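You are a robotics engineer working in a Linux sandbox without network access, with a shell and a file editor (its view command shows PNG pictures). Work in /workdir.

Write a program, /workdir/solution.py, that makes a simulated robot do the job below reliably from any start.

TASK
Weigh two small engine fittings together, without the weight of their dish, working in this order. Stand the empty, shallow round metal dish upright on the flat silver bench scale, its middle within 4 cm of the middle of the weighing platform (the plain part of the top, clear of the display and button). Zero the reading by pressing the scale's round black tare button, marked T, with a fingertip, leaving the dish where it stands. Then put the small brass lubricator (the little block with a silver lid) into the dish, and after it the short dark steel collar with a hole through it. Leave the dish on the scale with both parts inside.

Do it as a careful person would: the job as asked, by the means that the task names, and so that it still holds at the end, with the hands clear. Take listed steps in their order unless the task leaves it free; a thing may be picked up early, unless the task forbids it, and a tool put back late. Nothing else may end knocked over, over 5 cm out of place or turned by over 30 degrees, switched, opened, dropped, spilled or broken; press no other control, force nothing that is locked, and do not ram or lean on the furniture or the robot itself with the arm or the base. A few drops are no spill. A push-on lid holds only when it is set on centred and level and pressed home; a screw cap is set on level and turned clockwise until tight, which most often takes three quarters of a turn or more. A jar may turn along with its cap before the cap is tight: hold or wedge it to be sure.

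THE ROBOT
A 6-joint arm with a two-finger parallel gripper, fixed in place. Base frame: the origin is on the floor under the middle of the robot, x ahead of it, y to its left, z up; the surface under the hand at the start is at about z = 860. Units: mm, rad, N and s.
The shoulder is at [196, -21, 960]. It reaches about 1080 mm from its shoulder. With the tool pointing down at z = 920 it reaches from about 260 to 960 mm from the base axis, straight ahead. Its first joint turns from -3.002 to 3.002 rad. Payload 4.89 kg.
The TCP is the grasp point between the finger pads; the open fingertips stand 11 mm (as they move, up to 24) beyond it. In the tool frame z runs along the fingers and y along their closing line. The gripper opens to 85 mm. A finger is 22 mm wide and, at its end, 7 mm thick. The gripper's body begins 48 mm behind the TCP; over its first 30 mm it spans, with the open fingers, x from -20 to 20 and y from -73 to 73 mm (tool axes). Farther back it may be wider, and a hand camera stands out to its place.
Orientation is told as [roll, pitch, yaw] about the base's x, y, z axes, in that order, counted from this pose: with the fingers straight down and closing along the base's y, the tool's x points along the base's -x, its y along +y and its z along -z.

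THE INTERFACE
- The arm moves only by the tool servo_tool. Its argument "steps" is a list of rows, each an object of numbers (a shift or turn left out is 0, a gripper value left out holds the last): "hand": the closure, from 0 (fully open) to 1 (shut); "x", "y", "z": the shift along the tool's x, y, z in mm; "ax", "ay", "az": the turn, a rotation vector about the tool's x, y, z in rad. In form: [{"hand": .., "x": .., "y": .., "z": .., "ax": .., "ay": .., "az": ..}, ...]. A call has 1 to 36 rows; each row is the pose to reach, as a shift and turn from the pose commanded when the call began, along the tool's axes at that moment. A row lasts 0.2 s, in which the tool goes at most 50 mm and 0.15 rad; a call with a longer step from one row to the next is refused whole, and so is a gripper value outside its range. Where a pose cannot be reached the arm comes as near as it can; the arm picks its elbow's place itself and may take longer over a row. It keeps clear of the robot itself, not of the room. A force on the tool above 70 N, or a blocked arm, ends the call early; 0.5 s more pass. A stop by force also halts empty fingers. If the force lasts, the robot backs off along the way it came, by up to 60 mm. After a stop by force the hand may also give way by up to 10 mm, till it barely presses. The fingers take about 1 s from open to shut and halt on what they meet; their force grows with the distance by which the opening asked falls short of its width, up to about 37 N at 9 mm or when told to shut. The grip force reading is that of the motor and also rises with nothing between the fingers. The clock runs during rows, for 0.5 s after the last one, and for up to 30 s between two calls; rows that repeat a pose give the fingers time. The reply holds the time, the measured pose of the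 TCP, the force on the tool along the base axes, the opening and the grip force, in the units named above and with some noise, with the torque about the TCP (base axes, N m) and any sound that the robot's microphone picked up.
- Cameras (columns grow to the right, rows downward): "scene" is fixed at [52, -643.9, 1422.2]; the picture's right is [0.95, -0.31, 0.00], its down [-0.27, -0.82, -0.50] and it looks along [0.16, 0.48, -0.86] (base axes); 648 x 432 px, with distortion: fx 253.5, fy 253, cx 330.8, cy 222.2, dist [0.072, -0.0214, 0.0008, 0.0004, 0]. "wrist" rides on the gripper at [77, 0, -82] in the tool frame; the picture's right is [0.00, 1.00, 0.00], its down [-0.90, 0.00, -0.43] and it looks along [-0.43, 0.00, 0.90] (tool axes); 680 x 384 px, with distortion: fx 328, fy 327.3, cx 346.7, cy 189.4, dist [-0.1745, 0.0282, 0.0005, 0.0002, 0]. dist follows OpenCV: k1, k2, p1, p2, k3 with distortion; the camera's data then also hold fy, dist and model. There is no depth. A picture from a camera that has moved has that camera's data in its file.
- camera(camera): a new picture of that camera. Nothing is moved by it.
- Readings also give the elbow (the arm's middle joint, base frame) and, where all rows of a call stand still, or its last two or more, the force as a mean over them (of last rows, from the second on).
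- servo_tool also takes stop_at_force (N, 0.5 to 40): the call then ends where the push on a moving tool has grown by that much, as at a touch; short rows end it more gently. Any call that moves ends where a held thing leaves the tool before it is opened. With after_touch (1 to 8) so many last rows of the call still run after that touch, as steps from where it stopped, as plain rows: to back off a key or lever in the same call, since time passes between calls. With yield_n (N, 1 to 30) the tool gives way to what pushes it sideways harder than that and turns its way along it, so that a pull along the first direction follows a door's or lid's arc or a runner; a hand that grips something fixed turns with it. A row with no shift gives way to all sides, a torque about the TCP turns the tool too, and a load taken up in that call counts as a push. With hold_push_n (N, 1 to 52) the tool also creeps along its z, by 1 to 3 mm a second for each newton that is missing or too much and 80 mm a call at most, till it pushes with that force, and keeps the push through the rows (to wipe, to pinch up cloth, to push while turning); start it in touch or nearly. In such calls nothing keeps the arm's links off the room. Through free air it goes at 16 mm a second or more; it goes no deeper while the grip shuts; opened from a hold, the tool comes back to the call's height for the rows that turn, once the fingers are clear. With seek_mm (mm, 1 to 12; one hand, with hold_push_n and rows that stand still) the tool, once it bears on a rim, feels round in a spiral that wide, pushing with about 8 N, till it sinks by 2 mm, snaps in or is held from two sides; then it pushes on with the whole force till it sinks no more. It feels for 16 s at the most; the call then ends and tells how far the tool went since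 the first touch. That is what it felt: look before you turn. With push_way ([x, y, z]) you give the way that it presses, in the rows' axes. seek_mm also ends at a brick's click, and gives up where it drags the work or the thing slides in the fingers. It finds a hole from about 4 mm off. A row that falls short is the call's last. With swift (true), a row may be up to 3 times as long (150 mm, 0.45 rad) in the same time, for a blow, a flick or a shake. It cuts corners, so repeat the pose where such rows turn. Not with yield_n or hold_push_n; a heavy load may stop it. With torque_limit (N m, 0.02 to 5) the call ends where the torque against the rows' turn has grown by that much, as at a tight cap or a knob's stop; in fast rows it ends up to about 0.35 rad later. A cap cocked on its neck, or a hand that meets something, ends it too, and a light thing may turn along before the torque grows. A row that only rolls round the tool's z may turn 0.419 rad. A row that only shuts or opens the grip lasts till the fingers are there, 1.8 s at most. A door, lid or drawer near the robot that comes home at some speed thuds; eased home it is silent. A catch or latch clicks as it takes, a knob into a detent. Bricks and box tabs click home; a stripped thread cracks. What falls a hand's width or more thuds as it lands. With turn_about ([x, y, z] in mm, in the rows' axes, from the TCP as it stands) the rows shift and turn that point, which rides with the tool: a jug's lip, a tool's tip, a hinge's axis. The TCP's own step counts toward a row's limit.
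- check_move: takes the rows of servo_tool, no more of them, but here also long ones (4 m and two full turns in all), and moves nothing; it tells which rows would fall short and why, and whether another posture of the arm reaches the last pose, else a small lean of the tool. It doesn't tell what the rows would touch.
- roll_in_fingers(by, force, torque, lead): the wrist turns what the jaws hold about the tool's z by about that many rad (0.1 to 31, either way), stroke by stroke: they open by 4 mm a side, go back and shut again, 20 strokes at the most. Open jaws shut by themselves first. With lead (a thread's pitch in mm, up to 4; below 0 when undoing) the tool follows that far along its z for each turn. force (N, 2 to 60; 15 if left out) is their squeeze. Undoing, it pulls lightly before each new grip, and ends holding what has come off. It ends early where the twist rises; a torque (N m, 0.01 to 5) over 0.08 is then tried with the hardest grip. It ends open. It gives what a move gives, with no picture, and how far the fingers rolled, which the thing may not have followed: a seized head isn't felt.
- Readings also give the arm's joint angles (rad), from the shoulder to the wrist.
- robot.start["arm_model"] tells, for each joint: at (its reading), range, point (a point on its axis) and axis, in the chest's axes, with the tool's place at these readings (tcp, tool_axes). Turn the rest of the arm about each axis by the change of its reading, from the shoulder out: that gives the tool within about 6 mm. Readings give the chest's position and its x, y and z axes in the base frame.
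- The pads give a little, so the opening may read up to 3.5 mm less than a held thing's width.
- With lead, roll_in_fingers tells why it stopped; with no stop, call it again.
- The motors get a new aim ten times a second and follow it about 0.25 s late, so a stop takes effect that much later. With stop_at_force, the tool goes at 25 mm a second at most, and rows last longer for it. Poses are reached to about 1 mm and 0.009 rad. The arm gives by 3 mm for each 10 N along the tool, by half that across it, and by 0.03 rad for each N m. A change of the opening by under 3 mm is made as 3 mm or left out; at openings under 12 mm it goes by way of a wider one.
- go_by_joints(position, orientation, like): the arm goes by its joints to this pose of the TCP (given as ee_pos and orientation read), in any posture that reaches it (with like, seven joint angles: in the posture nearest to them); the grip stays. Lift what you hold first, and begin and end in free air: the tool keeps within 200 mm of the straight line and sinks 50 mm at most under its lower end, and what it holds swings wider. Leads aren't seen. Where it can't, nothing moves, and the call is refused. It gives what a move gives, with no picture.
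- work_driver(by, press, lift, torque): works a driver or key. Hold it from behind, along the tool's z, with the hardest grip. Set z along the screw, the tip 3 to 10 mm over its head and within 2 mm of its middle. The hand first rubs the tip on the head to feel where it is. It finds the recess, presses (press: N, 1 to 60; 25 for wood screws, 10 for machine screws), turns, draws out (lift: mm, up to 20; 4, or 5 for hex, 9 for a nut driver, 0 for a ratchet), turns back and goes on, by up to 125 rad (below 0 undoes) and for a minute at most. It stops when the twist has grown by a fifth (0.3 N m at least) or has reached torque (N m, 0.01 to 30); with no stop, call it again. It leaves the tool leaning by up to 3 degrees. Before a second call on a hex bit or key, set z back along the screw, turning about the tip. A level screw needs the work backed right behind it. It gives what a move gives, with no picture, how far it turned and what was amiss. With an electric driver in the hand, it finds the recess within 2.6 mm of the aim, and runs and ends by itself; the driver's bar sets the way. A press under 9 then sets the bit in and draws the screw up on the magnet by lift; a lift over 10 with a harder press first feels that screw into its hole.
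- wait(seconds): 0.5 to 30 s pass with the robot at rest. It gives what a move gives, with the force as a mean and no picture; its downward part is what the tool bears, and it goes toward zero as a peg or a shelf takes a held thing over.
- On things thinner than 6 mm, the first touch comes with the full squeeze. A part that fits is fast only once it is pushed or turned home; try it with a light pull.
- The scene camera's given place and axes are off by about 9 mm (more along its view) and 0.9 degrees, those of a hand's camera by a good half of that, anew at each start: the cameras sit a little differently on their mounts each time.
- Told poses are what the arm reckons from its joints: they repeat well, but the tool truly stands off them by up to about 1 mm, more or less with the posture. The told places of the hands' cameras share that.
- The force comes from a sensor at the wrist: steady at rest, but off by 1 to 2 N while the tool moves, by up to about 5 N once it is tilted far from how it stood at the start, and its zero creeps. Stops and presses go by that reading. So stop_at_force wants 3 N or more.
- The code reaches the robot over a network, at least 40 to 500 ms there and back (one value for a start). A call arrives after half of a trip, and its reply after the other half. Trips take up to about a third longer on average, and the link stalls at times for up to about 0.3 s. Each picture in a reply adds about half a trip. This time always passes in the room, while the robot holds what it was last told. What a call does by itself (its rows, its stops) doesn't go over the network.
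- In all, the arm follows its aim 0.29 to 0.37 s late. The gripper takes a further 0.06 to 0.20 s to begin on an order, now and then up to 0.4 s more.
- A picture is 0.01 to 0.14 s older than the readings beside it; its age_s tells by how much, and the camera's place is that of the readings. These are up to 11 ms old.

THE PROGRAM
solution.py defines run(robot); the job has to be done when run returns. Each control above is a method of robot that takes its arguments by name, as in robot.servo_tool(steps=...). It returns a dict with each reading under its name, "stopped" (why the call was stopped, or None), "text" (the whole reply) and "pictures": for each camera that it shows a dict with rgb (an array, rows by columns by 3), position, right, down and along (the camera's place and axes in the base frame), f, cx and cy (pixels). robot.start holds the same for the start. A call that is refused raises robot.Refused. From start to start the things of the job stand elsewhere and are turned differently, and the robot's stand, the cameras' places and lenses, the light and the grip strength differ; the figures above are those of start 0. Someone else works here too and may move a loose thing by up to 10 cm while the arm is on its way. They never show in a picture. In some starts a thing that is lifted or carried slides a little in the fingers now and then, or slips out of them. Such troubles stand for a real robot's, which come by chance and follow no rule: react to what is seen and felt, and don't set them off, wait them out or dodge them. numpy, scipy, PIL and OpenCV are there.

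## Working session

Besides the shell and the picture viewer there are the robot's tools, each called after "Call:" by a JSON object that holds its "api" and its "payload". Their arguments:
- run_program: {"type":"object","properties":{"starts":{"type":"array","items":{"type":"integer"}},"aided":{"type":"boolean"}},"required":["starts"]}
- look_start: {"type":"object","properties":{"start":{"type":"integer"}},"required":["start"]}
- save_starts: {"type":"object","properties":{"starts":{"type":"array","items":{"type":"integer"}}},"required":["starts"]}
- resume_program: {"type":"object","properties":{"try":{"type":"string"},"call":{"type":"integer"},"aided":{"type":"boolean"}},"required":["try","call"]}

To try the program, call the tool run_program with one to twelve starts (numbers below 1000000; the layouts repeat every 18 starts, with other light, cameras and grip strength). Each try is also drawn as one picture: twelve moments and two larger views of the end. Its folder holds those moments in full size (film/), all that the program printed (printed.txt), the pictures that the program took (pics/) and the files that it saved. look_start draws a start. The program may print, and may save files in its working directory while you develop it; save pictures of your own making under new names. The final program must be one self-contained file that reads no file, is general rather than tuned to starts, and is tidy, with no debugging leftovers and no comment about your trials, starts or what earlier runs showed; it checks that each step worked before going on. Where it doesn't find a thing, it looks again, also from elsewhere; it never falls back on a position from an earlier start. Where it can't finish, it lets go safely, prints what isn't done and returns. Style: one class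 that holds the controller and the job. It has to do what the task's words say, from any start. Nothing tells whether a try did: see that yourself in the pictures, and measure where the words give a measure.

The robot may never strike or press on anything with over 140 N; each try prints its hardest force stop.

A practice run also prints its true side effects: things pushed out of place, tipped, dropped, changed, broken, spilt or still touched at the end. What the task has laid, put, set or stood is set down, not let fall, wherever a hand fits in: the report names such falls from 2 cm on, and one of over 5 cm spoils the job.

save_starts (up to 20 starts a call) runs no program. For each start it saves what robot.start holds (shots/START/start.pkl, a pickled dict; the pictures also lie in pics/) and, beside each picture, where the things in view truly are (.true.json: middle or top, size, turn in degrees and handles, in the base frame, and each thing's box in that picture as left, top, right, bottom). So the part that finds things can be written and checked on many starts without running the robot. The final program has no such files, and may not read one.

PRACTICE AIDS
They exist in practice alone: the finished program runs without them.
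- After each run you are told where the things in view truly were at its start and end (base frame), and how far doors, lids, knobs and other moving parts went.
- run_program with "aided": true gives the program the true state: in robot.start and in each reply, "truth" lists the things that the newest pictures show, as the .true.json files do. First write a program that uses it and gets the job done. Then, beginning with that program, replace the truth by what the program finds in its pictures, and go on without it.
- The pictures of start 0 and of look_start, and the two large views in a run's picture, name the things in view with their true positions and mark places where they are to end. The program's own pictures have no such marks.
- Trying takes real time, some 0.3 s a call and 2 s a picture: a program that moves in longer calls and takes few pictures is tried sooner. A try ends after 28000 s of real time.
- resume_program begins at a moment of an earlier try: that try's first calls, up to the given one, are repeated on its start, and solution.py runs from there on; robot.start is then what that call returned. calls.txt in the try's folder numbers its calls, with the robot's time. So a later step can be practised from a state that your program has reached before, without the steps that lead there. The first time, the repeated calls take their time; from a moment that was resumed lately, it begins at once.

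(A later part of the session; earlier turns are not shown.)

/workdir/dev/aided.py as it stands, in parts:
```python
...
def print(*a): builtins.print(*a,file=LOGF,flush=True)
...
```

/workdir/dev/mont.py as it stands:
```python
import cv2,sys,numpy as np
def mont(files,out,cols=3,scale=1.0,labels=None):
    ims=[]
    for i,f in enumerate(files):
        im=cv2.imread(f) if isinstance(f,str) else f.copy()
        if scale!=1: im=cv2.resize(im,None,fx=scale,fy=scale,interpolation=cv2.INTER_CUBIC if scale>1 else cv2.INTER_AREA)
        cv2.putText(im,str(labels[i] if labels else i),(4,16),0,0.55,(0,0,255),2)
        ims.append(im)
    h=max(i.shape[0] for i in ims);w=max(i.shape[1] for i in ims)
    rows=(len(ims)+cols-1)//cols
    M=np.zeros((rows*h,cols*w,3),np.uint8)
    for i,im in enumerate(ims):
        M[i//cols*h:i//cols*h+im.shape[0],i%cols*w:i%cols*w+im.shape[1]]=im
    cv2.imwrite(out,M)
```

Call:
{"api": "run_program", "payload": {"starts": [20,21,22,23,29,32]}}

```text
start 20: the program ran to its end; ended at 308 s after 115 calls; force stops 0; side effects: sponge tipped; picture: runs/010_start20/film.png
truly, at the start (base frame, mm): weighing dish middle [568.0, -159.0, 878.0], turned -177.0 degrees; bench scale pan top [481.0, -683.0, 878.0], turned -134.0 degrees; brass lubricator middle [396.0, -348.0, 875.0], turned -22.0 degrees; dark spacer collar middle [482.0, -421.0, 871.0], turned -63.0 degrees; sponge middle [560.0, -467.0, 876.0]; mesh rig crank middle [744.0, -355.0, 900.0], turned to 0.0 degrees (shut 0.0, open 360.0); ink pad middle [316.0, -510.0, 868.0], turned -134.0 degrees; steel parts tray middle [847.0, -161.0, 871.0], turned -134.0 degrees; thick slide block middle [836.0, -403.0, 867.0], turned -139.0 degrees; pot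 of small nuts middle [608.0, -611.0, 898.0], turned -134.0 degrees
truly, at the end (base frame, mm): weighing dish middle [481.0, -683.0, 896.0], turned 152.0 degrees; bench scale pan top [481.0, -683.0, 878.0], turned -134.0 degrees; bench scale tare button middle [368.0, -650.0, 879.0], slid to -0.0 (shut 0.0, open 2.0); brass lubricator middle [539.0, -581.0, 872.0], turned -167.0 degrees; dark spacer collar middle [482.0, -421.0, 871.0], turned -63.0 degrees; sponge middle [553.0, -467.0, 893.0]; pot of small nuts middle [608.0, -611.0, 898.0], turned -134.0 degrees; bench scale middle [468.0, -670.0, 869.0], turned -134.0 degrees; ink pad middle [316.0, -510.0, 868.0], turned -134.0 degrees; gauge lifting knob middle [806.0, -587.0, 1041.0], slid to -0.0 (shut 0.0, open 24.0); rubber stamp middle [456.0, -826.0, 899.0], turned -134.0 degrees; mesh rig crank middle [744.0, -355.0, 900.0], turned to 0.0 degrees (shut 0.0, open 360.0); job card middle [314.0, -758.0, 861.0], turned -131.0 degrees; wire brush middle [623.0, -827.0, 880.0], turned -130.0 degrees; degreaser spray trigger middle [801.0, -791.0, 1085.0], turned to -0.0 degrees (shut 0.0, open 20.0); thick slide block middle [836.0, -403.0, 867.0], turned -139.0 degrees
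truly, parts that move: mesh rig crank turns from 0 (shut) to 360 (open) degrees: 0 at the start, 0 to 0 on the way, 0 at the end; vice jaw slides from 0 (shut) to 80 (open) mm: 0 at the start, 0 to 0 on the way, 0 at the end; vice screw bar turns from 0 (shut) to 200 (open) degrees: 0 at the start, 0 to 0 on the way, 0 at the end; bench scale tare button slides from 0 (shut) to 2 (open) mm: -0 at the start, -0 to 1 on the way, -0 at the end; test pump lever turns from 0 (shut) to 40 (open) degrees: -0 at the start, -0 to -0 on the way, -0 at the end; pump ram slides from 0 (shut) to 32 (open) mm: 0 at the start, 0 to 0 on the way, 0 at the end; top tool chest drawer slides from 0 (shut) to 375 (open) mm: 0 at the start, 0 to 0 on the way, 0 at the end; gauge needle turns from 0 (shut) to 350 (open) degrees: -0 at the start, -0 to -0 on the way, -0 at the end
test drop dish 138 from goal [ 501. -303.  939.]
The dish slipped out of the fingers
Done: stand the dish on the scale
Done: zero the reading
test drop lubricator 98 from goal [ 489. -577.  948.]
The lubricator slipped out of the fingers
The lubricator slipped out of the fingers
Not done: put the lubricator into the dish; put the collar into the dish (the lubricator isn't in the dish)

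start 21: the program ran to its end; ended at 345 s after 150 calls; force stops 0; side effects: none; picture: runs/010_start21/film.png
truly, at the start (base frame, mm): weighing dish middle [380.0, -303.0, 878.0], turned 42.0 degrees; bench scale pan top [450.0, -699.0, 878.0], turned -138.0 degrees; bench scale tare button middle [340.0, -658.0, 879.0], slid to -0.0 (shut 0.0, open 2.0); brass lubricator middle [538.0, -250.0, 875.0], turned 169.0 degrees; dark spacer collar middle [496.0, -212.0, 871.0], turned -7.0 degrees; vice jaw middle [21.0, -536.0, 930.0], slid to 0.0 (shut 0.0, open 80.0); ink pad middle [298.0, -515.0, 868.0], turned -138.0 degrees; vice screw bar middle [-30.0, -481.0, 906.0], turned to 0.0 degrees (shut 0.0, open 200.0); job card middle [278.0, -762.0, 861.0], turned -135.0 degrees; bench scale middle [438.0, -685.0, 869.0], turned -138.0 degrees; sponge middle [544.0, -489.0, 876.0]
truly, at the end (base frame, mm): weighing dish middle [450.0, -698.0, 896.0], turned 26.0 degrees; bench scale pan top [450.0, -699.0, 878.0], turned -138.0 degrees; bench scale tare button middle [340.0, -658.0, 879.0], slid to -0.0 (shut 0.0, open 2.0); brass lubricator middle [460.0, -692.0, 894.0], turned 118.0 degrees; dark spacer collar middle [432.0, -710.0, 899.0], turned 119.0 degrees; bench scale middle [438.0, -685.0, 869.0], turned -138.0 degrees; pot of small nuts middle [582.0, -636.0, 898.0], turned -138.0 degrees; rubber stamp middle [416.0, -840.0, 899.0], turned -138.0 degrees; job card middle [278.0, -762.0, 861.0], turned -135.0 degrees; sponge middle [544.0, -489.0, 876.0]; ink pad middle [298.0, -515.0, 868.0], turned -138.0 degrees; wire brush middle [582.0, -852.0, 880.0], turned -134.0 degrees; grease tin lid middle [306.0, -926.0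, 913.0], turned -118.0 degrees; grease tin middle [306.0, -926.0, 888.0], turned -118.0 degrees; gauge lifting knob middle [782.0, -625.0, 1041.0], slid to -0.0 (shut 0.0, open 24.0); water jug middle [674.0, -917.0, 932.0], turned -138.0 degrees
truly, parts that move: bench scale tare button slides from 0 (shut) to 2 (open) mm: -0 at the start, -0 to 1.1 on the way, -0 at the end; vice jaw slides from 0 (shut) to 80 (open) mm: 0 at the start, 0 to 0 on the way, 0 at the end; vice screw bar turns from 0 (shut) to 200 (open) degrees: 0 at the start, 0 to 0 on the way, 0 at the end; mesh rig crank turns from 0 (shut) to 360 (open) degrees: 0 at the start, 0 to 0 on the way, 0 at the end; test pump lever turns from 0 (shut) to 40 (open) degrees: -0 at the start, -0 to -0 on the way, -0 at the end; gauge lifting knob slides from 0 (shut) to 24 (open) mm: -0 at the start, -0 to -0 on the way, -0 at the end; let-off valve turns from 0 (shut) to 90 (open) degrees: 0 at the start, 0 to 0 on the way, 0 at the end; degreaser spray trigger turns from 0 (shut) to 20 (open) degrees: -0 at the start, -0 to -0 on the way, -0 at the end
test drop dish 105 from goal [ 485. -567.  940.]
The dish slipped out of the fingers
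Done: stand the dish on the scale
Done: zero the reading
test drop lubricator 87 from goal [ 431. -432.  928.]
The lubricator slipped out of the fingers
Done: put the lubricator into the dish
test drop collar 141 from goal [ 437. -373.  930.]
The collar slipped out of the fingers
The collar slipped out of the fingers
Done: put the collar into the dish

start 22: the program ran to its end; ended at 279 s after 110 calls; force stops 0; side effects: none; picture: runs/010_start22/film.png
truly, at the start (base frame, mm): weighing dish middle [484.0, -252.0, 878.0], turned -87.0 degrees; bench scale pan top [368.0, -760.0, 878.0], turned -141.0 degrees; bench scale tare button middle [259.0, -714.0, 879.0], slid to -0.0 (shut 0.0, open 2.0); brass lubricator middle [288.0, -480.0, 875.0], turned -34.0 degrees; dark spacer collar middle [505.0, -426.0, 871.0], turned 154.0 degrees; vice jaw middle [-53.0, -576.0, 930.0], slid to 0.0 (shut 0.0, open 80.0); vice screw bar middle [-101.0, -519.0, 906.0], turned to 0.0 degrees (shut 0.0, open 200.0); ink pad middle [225.0, -569.0, 868.0], turned -141.0 degrees; job card middle [193.0, -815.0, 861.0], turned -138.0 degrees
truly, at the end (base frame, mm): weighing dish middle [368.0, -760.0, 896.0], turned -129.0 degrees; bench scale tare button middle [259.0, -714.0, 879.0], slid to -0.0 (shut 0.0, open 2.0); brass lubricator middle [413.0, -650.0, 872.0], turned -165.0 degrees; dark spacer collar middle [505.0, -426.0, 871.0], turned 154.0 degrees; sponge middle [471.0, -555.0, 876.0]; pot of small nuts middle [503.0, -704.0, 898.0], turned -141.0 degrees; bench scale middle [356.0, -746.0, 869.0], turned -141.0 degrees; ink pad middle [225.0, -569.0, 868.0], turned -141.0 degrees; rubber stamp middle [326.0, -899.0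, 899.0], turned -141.0 degrees; job card middle [193.0, -815.0, 861.0], turned -138.0 degrees; mesh rig crank middle [668.0, -466.0, 900.0], turned to 0.0 degrees (shut 0.0, open 360.0); wire brush middle [491.0, -920.0, 880.0], turned -137.0 degrees; thick slide block middle [754.0, -525.0, 867.0], turned -146.0 degrees; grease tin lid middle [212.0, -980.0, 913.0], turned -121.0 degrees; grease tin middle [212.0, -980.0, 888.0], turned -121.0 degrees
truly, parts that move: bench scale tare button slides from 0 (shut) to 2 (open) mm: -0 at the start, -0 to 1.6 on the way, -0 at the end; vice jaw slides from 0 (shut) to 80 (open) mm: 0 at the start, 0 to 0 on the way, 0 at the end; vice screw bar turns from 0 (shut) to 200 (open) degrees: 0 at the start, 0 to 0 on the way, 0 at the end; mesh rig crank turns from 0 (shut) to 360 (open) degrees: 0 at the start, 0 to 0 on the way, 0 at the end; test pump lever turns from 0 (shut) to 40 (open) degrees: -0 at the start, -0 to -0 on the way, -0 at the end; gauge lifting knob slides from 0 (shut) to 24 (open) mm: -0 at the start, -0 to -0 on the way, -0 at the end; pump ram slides from 0 (shut) to 32 (open) mm: 0 at the start, 0 to 0 on the way, 0 at the end; let-off valve turns from 0 (shut) to 90 (open) degrees: 0 at the start, 0 to 0 on the way, 0 at the end
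test drop dish 177 from goal [ 402. -556.  938.]
The dish slipped out of the fingers
Done: stand the dish on the scale
Done: zero the reading
test drop lubricator 55 from goal [ 410. -705.  957.]
The lubricator slipped out of the fingers
Not done: put the lubricator into the dish; put the collar into the dish (the lubricator isn't in the dish)

start 23: the program ran to its end; ended at 361 s after 164 calls; force stops 0; side effects: none; picture: runs/010_start23/film.png
truly, at the start (base frame, mm): weighing dish middle [472.0, -319.0, 878.0], turned -158.0 degrees; bench scale pan top [443.0, -749.0, 878.0], turned -138.0 degrees; bench scale tare button middle [333.0, -708.0, 879.0], slid to -0.0 (shut 0.0, open 2.0); brass lubricator middle [466.0, -472.0, 875.0], turned 120.0 degrees; dark spacer collar middle [639.0, -267.0, 871.0], turned -65.0 degrees; sponge middle [539.0, -540.0, 876.0]; ink pad middle [293.0, -564.0, 868.0], turned -138.0 degrees; pot of small nuts middle [576.0, -687.0, 898.0], turned -138.0 degrees; mesh rig crank middle [731.0, -442.0, 900.0], turned to 0.0 degrees (shut 0.0, open 360.0); bench scale middle [431.0, -736.0, 869.0], turned -138.0 degrees; gauge lifting knob middle [775.0, -679.0, 1041.0], slid to -0.0 (shut 0.0, open 24.0)
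truly, at the end (base frame, mm): weighing dish middle [476.0, -612.0, 888.0], turned 154.0 degrees; bench scale pan top [443.0, -749.0, 878.0], turned -139.0 degrees; bench scale tare button middle [333.0, -707.0, 879.0], slid to -0.0 (shut 0.0, open 2.0); brass lubricator middle [466.0, -472.0, 875.0], turned 120.0 degrees; dark spacer collar middle [639.0, -267.0, 871.0], turned -65.0 degrees; bench scale middle [431.0, -735.0, 869.0], turned -139.0 degrees; pot of small nuts middle [576.0, -687.0, 898.0], turned -138.0 degrees; ink pad middle [293.0, -564.0, 868.0], turned -138.0 degrees; sponge middle [539.0, -540.0, 876.0]; job card middle [271.0, -811.0, 861.0], turned -135.0 degrees; rubber stamp middle [408.0, -890.0, 899.0], turned -138.0 degrees; wire brush middle [574.0, -903.0, 880.0], turned -134.0 degrees; grease tin lid middle [297.0, -976.0, 913.0], turned -118.0 degrees; grease tin middle [297.0, -976.0, 888.0], turned -118.0 degrees; gauge lifting knob middle [775.0, -679.0, 1041.0], slid to -0.0 (shut 0.0, open 24.0); vice jaw middle [15.0, -583.0, 930.0], slid to 0.0 (shut 0.0, open 80.0)
truly, parts that move: bench scale tare button slides from 0 (shut) to 2 (open) mm: -0 at the start, -0 to -0 on the way, -0 at the end; mesh rig crank turns from 0 (shut) to 360 (open) degrees: 0 at the start, 0 to 0 on the way, 0 at the end; gauge lifting knob slides from 0 (shut) to 24 (open) mm: -0 at the start, -0 to -0 on the way, -0 at the end; vice jaw slides from 0 (shut) to 80 (open) mm: 0 at the start, 0 to 0 on the way, 0 at the end; vice screw bar turns from 0 (shut) to 200 (open) degrees: 0 at the start, 0 to 0 on the way, 0 at the end; test pump lever turns from 0 (shut) to 40 (open) degrees: -0 at the start, -0 to -0 on the way, -0 at the end; top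 tool chest drawer slides from 0 (shut) to 375 (open) mm: 0 at the start, 0 to 0 on the way, 0 at the end; second tool chest drawer slides from 0 (shut) to 375 (open) mm: 0 at the start, 0 to 0 on the way, 0 at the end
test drop dish 137 from goal [ 480. -585.  938.]
The dish slipped out of the fingers
Not done: stand the dish on the scale; zero the reading; put the lubricator into the dish; put the collar into the dish (the dish isn't on the middle of the platform)

start 29: the program ran to its end; ended at 409 s after 175 calls; force stops 0; side effects: none; picture: runs/010_start29/film.png
truly, at the start (base frame, mm): weighing dish middle [417.0, -246.0, 878.0], turned -92.0 degrees; bench scale pan top [442.0, -716.0, 878.0], turned -136.0 degrees; bench scale tare button middle [330.0, -679.0, 879.0], slid to -0.0 (shut 0.0, open 2.0); brass lubricator middle [585.0, -366.0, 875.0], turned 80.0 degrees; dark spacer collar middle [479.0, -408.0, 871.0], turned -112.0 degrees; sponge middle [530.0, -504.0, 876.0]; ink pad middle [285.0, -537.0, 868.0], turned -136.0 degrees; mesh rig crank middle [719.0, -399.0, 900.0], turned to 0.0 degrees (shut 0.0, open 360.0); pot of small nuts middle [572.0, -649.0, 898.0], turned -136.0 degrees; bench scale middle [430.0, -703.0, 869.0], turned -136.0 degrees; gauge lifting knob middle [771.0, -634.0, 1041.0], slid to -0.0 (shut 0.0, open 24.0)
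truly, at the end (base frame, mm): weighing dish middle [475.0, -590.0, 889.0], turned -152.0 degrees; bench scale pan top [442.0, -716.0, 878.0], turned -136.0 degrees; bench scale tare button middle [330.0, -679.0, 879.0], slid to -0.0 (shut 0.0, open 2.0); brass lubricator middle [585.0, -366.0, 875.0], turned 80.0 degrees; dark spacer collar middle [479.0, -408.0, 871.0], turned -112.0 degrees; bench scale middle [430.0, -703.0, 869.0], turned -136.0 degrees; pot of small nuts middle [572.0, -649.0, 898.0], turned -136.0 degrees; ink pad middle [285.0, -537.0, 868.0], turned -136.0 degrees; sponge middle [530.0, -504.0, 876.0]; job card middle [272.0, -784.0, 861.0], turned -133.0 degrees; rubber stamp middle [412.0, -858.0, 899.0], turned -136.0 degrees; wire brush middle [578.0, -865.0, 880.0], turned -132.0 degrees; grease tin lid middle [304.0, -947.0, 913.0], turned -116.0 degrees; grease tin middle [304.0, -947.0, 888.0], turned -116.0 degrees; gauge lifting knob middle [771.0, -634.0, 1041.0], slid to -0.0 (shut 0.0, open 24.0); primer tin lid middle [380.0, -1027.0, 913.0], turned -116.0 degrees
truly, parts that move: bench scale tare button slides from 0 (shut) to 2 (open) mm: -0 at the start, -0 to -0 on the way, -0 at the end; mesh rig crank turns from 0 (shut) to 360 (open) degrees: 0 at the start, 0 to 0 on the way, 0 at the end; gauge lifting knob slides from 0 (shut) to 24 (open) mm: -0 at the start, -0 to -0 on the way, -0 at the end; vice jaw slides from 0 (shut) to 80 (open) mm: 0 at the start, 0 to 0 on the way, 0 at the end; vice screw bar turns from 0 (shut) to 200 (open) degrees: 0 at the start, 0 to 0 on the way, 0 at the end; test pump lever turns from 0 (shut) to 40 (open) degrees: -0 at the start, -0 to -0 on the way, -0 at the end; let-off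 valve turns from 0 (shut) to 90 (open) degrees: 0 at the start, 0 to 0 on the way, 0 at the end; pump ram slides from 0 (shut) to 32 (open) mm: 0 at the start, 0 to 0 on the way, 0 at the end
test drop dish 116 from goal [ 473. -572.  938.]
The dish slipped out of the fingers
Not done: stand the dish on the scale; zero the reading; put the lubricator into the dish; put the collar into the dish (the dish isn't on the middle of the platform)

start 32: the program ran to its end; ended at 277 s after 125 calls; force stops 0; side effects: none; picture: runs/010_start32/film.png
truly, at the start (base frame, mm): weighing dish middle [551.0, -172.0, 878.0], turned 45.0 degrees; bench scale pan top [478.0, -696.0, 878.0], turned -137.0 degrees; bench scale tare button middle [367.0, -658.0, 879.0], slid to -0.0 (shut 0.0, open 2.0); brass lubricator middle [430.0, -347.0, 875.0], turned 68.0 degrees; dark spacer collar middle [688.0, -219.0, 871.0], turned -31.0 degrees; vice jaw middle [45.0, -542.0, 930.0], slid to 0.0 (shut 0.0, open 80.0); vice screw bar middle [-6.0, -488.0, 906.0], turned to 0.0 degrees (shut 0.0, open 200.0); ink pad middle [322.0, -516.0, 868.0], turned -137.0 degrees; job card middle [307.0, -763.0, 861.0], turned -134.0 degrees; bench scale middle [466.0, -683.0, 869.0], turned -137.0 degrees
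truly, at the end (base frame, mm): weighing dish middle [479.0, -696.0, 896.0], turned 10.0 degrees; bench scale pan top [478.0, -696.0, 878.0], turned -137.0 degrees; bench scale tare button middle [367.0, -658.0, 879.0], slid to -0.0 (shut 0.0, open 2.0); brass lubricator middle [492.0, -687.0, 901.0], turned 124.0 degrees; dark spacer collar middle [462.0, -706.0, 896.0], turned 30.0 degrees; bench scale middle [466.0, -683.0, 869.0], turned -137.0 degrees; pot of small nuts middle [609.0, -631.0, 898.0], turned -137.0 degrees; rubber stamp middle [447.0, -838.0, 899.0], turned -137.0 degrees; job card middle [307.0, -763.0, 861.0], turned -134.0 degrees; sponge middle [567.0, -484.0, 876.0]; ink pad middle [322.0, -516.0, 868.0], turned -137.0 degrees; wire brush middle [613.0, -847.0, 880.0], turned -133.0 degrees; grease tin lid middle [338.0, -927.0, 913.0], turned -117.0 degrees; grease tin middle [338.0, -927.0, 888.0], turned -117.0 degrees; gauge lifting knob middle [808.0, -616.0, 1041.0], slid to -0.0 (shut 0.0, open 24.0); primer tin lid middle [413.0, -1007.0, 913.0], turned -117.0 degrees
truly, parts that move: bench scale tare button slides from 0 (shut) to 2 (open) mm: -0 at the start, -0 to 1.5 on the way, -0 at the end; vice jaw slides from 0 (shut) to 80 (open) mm: 0 at the start, 0 to 0 on the way, 0 at the end; vice screw bar turns from 0 (shut) to 200 (open) degrees: 0 at the start, 0 to 0 on the way, 0 at the end; mesh rig crank turns from 0 (shut) to 360 (open) degrees: 0 at the start, 0 to 0 on the way, 0 at the end; test pump lever turns from 0 (shut) to 40 (open) degrees: -0 at the start, -0 to -0 on the way, -0 at the end; gauge lifting knob slides from 0 (shut) to 24 (open) mm: -0 at the start, -0 to -0 on the way, -0 at the end; let-off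 valve turns from 0 (shut) to 90 (open) degrees: 0 at the start, 0 to 0 on the way, 0 at the end; pump ram slides from 0 (shut) to 32 (open) mm: 0 at the start, 0 to 0 on the way, 0 at the end
test drop dish 63 from goal [ 510. -606.  940.]
The dish slipped out of the fingers
Done: stand the dish on the scale
Done: zero the reading
test drop lubricator 157 from goal [ 466. -549.  928.]
The lubricator slipped out of the fingers
Done: put the lubricator into the dish
test drop collar 151 from goal [ 460. -554.  929.]
The collar slipped out of the fingers
The collar slipped out of the fingers
Done: put the collar into the dish
```

```bash
cd /workdir/dev; cat > notes.py <<'E'
import sys,pickle,numpy as np
from mont import mont
def load(run): return pickle.load(open(f'/workdir/runs/{run}/log.pkl','rb'))
if __name__=='__main__':
    log,notes,mount=load(sys.argv[1]); a,b=int(sys.argv[2]),int(sys.argv[3]); ims=[];lab=[]
    for i,(k,args,r) in enumerate(log):
        if not a<=i<=b: continue
        o=''
        if k=='servo':
            if len(sys.argv)>4 and sys.argv[4]=='v' or r['stopped']: o='%s yaw %.2f w %.0f %s'%(np.round(r['ee_pos']).astype(int).tolist(),r['orientation'][2],r['grip_width'],(r['stopped'] or '')[:24])
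        else: ims.append(r['pictures']['wrist']['rgb'][:,:,::-1].copy()); lab.append(i)
        ns=[str(n[1:]).replace("'","").replace('np.float64','').replace(' ','') for n in notes if n[0]==i and n[1]!='route']
        if o or ns: print(i,o,*ns)
    mont(ims[:12],'a.png',cols=4,scale=0.6,labels=lab)
E
python3 notes.py 010_start20 50 85 v
```

```text
50  (rec,scale,(0.88,[467.1,-670.2],5.51,860.0,True)) (rec,dish,(0.89,[480.0,-682.7],0.0,878.0,True))
51 [398, -360, 1020] yaw -0.72 w 85 
52  (rec,lubricator,(0.69,[393.6,-352.6],1.18,860.0,True))
53 [394, -352, 950] yaw -1.97 w 38 
54  (still,lubricator,22,(0.72,0.38,[393.6,-353.0]))
55 [394, -353, 932] yaw -1.96 w 38 
56 [394, -352, 889] yaw -1.96 w 38 
57  (still,lubricator,6,(0.68,0.26,[393.6,-353.0]))
58 [394, -352, 889] yaw -1.97 w 24 
59 [394, -352, 929] yaw -1.97 w 24 
60 [489, -577, 948] yaw -2.35 w 24 
61 [489, -577, 948] yaw -2.35 w 32 
62 [496, -585, 1020] yaw -0.87 w 85 
63  (rec,lubricator,(0.67,[534.0,-509.3],1.28,860.0,False))
64 [534, -509, 950] yaw 1.27 w 50 
65  (still,lubricator,22,(0.73,0.34,[534.5,-509.8]))
66 [535, -510, 932] yaw 1.25 w 50 
67 [534, -510, 894] yaw 1.25 w 50 stopped in row 14: the f
68 [534, -509, 949] yaw 1.25 w 50 
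69 [541, -516, 1020] yaw -0.76 w 85 
70  (rec,lubricator,(0.58,[533.0,-510.1],1.28,860.0,False))
71 [534, -510, 949] yaw 1.27 w 50 
72  (still,lubricator,22,(0.76,0.34,[533.0,-511.6]))
73 [534, -510, 932] yaw 1.25 w 50 
74 [533, -510, 887] yaw 1.25 w 50 
75 [533, -510, 887] yaw 1.25 w 24 
76 [534, -511, 927] yaw 1.25 w 24 
77 [521, -630, 954] yaw 0.80 w 0 stopped in row 7: the he
78 [527, -638, 1020] yaw -0.88 w 85 
79  (rec,lubricator,(0.61,[538.6,-576.8],1.8,860.0,False))
80 [539, -577, 950] yaw -1.34 w 50 
81  (still,lubricator,22,(0.61,0.34,[539.6,-574.3]))
82 [540, -576, 933] yaw -1.34 w 50 
83 [541, -577, 898] yaw -1.33 w 50 stopped in row 12: the f
84 [541, -577, 950] yaw -1.33 w 50 
85 [544, -584, 1020] yaw -0.82 w 85 
```

View /workdir/dev/a.png

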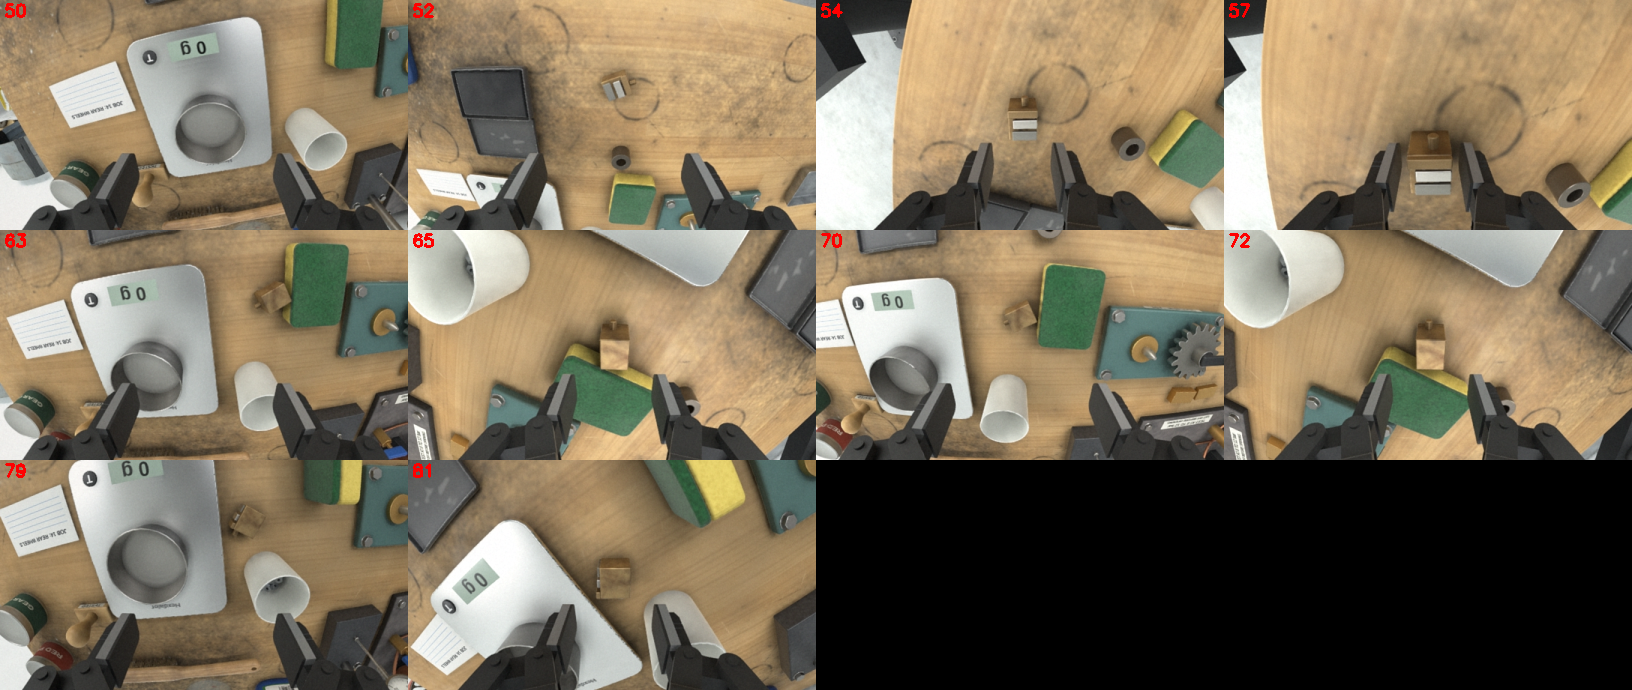

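```bash
cd /workdir/dev; python3 notes.py 010_start23 24 42 v; cp a.png b.png; python3 notes.py 010_start29 24 42 v; cp a.png c.png;  python3 notes.py 010_start22 58 74 v; python3 - <<'E'
import cv2,numpy as np
ims=[cv2.imread(f)[:460] for f in ('b.png','c.png','a.png')]
ims[2]=ims[2][:230]
cv2.imwrite('a.png',np.vstack(ims))
E
```

```text
24 [480, -585, 938] yaw -0.89 w 5 
25 [480, -585, 938] yaw -0.89 w 21 
26 [480, -584, 951] yaw -0.89 w 21 
27 [453, -619, 1019] yaw -0.94 w 85 
28  (rec,dish,(0.74,[461.5,-604.2],0.0,860.0,True))
29 [428, -631, 950] yaw -0.92 w 30 
30  (still,dish,22,(0.53,0.42,[462.1,-604.2]))
31 [426, -631, 938] yaw -0.92 w 30 
32 [426, -630, 905] yaw -0.93 w 30 
33  (still,dish,6,(0.49,0.29,[453.7,-604.2]))
34 [426, -630, 906] yaw -0.93 w 4 
35 [426, -630, 939] yaw -0.93 w 4 
36 [408, -770, 939] yaw -1.03 w 4 
37  (still,scale,12,(0.47,0.33,[432.3,-734.9]))
38 [408, -770, 939] yaw -1.03 w 4 
39 [408, -771, 913] yaw -1.03 w 4 
40 [408, -770, 939] yaw -1.03 w 4 
41 [425, -630, 940] yaw -0.93 w 4 
42 [426, -631, 940] yaw -0.93 w 4 
24 [473, -572, 938] yaw -0.90 w 5 
25 [473, -572, 938] yaw -0.90 w 21 
26 [473, -573, 950] yaw -0.90 w 21 
27 [446, -607, 1020] yaw -0.94 w 85 
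28  (rec,dish,(0.73,[465.0,-577.2],0.0,860.0,True))
29 [432, -604, 950] yaw -0.89 w 30 
30  (still,dish,22,(0.51,0.42,[463.8,-577.2]))
31 [423, -604, 942] yaw -0.90 w 30 
32 [424, -605, 909] yaw -0.90 w 30 
33  (still,dish,6,(0.51,0.29,[450.8,-577.2]))
34 [424, -605, 909] yaw -0.90 w 6 
35 [424, -604, 938] yaw -0.90 w 6 
36 [405, -738, 939] yaw -1.02 w 6 
37  (still,scale,12,(0.61,0.33,[430.1,-702.0]))
38 [405, -738, 939] yaw -1.02 w 6 
39 [405, -738, 912] yaw -1.02 w 6 
40 [405, -738, 940] yaw -1.02 w 6 
41 [424, -604, 938] yaw -0.90 w 6 
42 [424, -605, 938] yaw -0.90 w 6 
58  (still,lubricator,22,(0.77,0.38,[370.3,-519.4]))
59 [370, -519, 932] yaw -2.15 w 38 
60 [371, -519, 890] yaw -2.15 w 38 
61  (still,lubricator,6,(0.68,0.26,[370.8,-519.4]))
62 [371, -519, 890] yaw -2.15 w 24 
63 [371, -519, 929] yaw -2.15 w 24 
64 [410, -706, 957] yaw -2.57 w 24 
65 [410, -705, 957] yaw -2.57 w 32 
66 [415, -715, 1020] yaw -1.05 w 85 
67  (rec,lubricator,(0.73,[407.8,-647.5],2.41,860.0,False))
68 [407, -647, 950] yaw -0.73 w 50 
69  (still,lubricator,22,(0.64,0.34,[406.3,-646.0]))
70 [409, -648, 932] yaw -0.75 w 50 
71 [408, -647, 899] yaw -0.76 w 50 stopped in row 12: the f
72 [408, -647, 950] yaw -0.76 w 50 
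73 [414, -656, 1020] yaw -1.00 w 85 
74  (rec,lubricator,(0.66,[407.0,-646.8],2.38,860.0,False))
```

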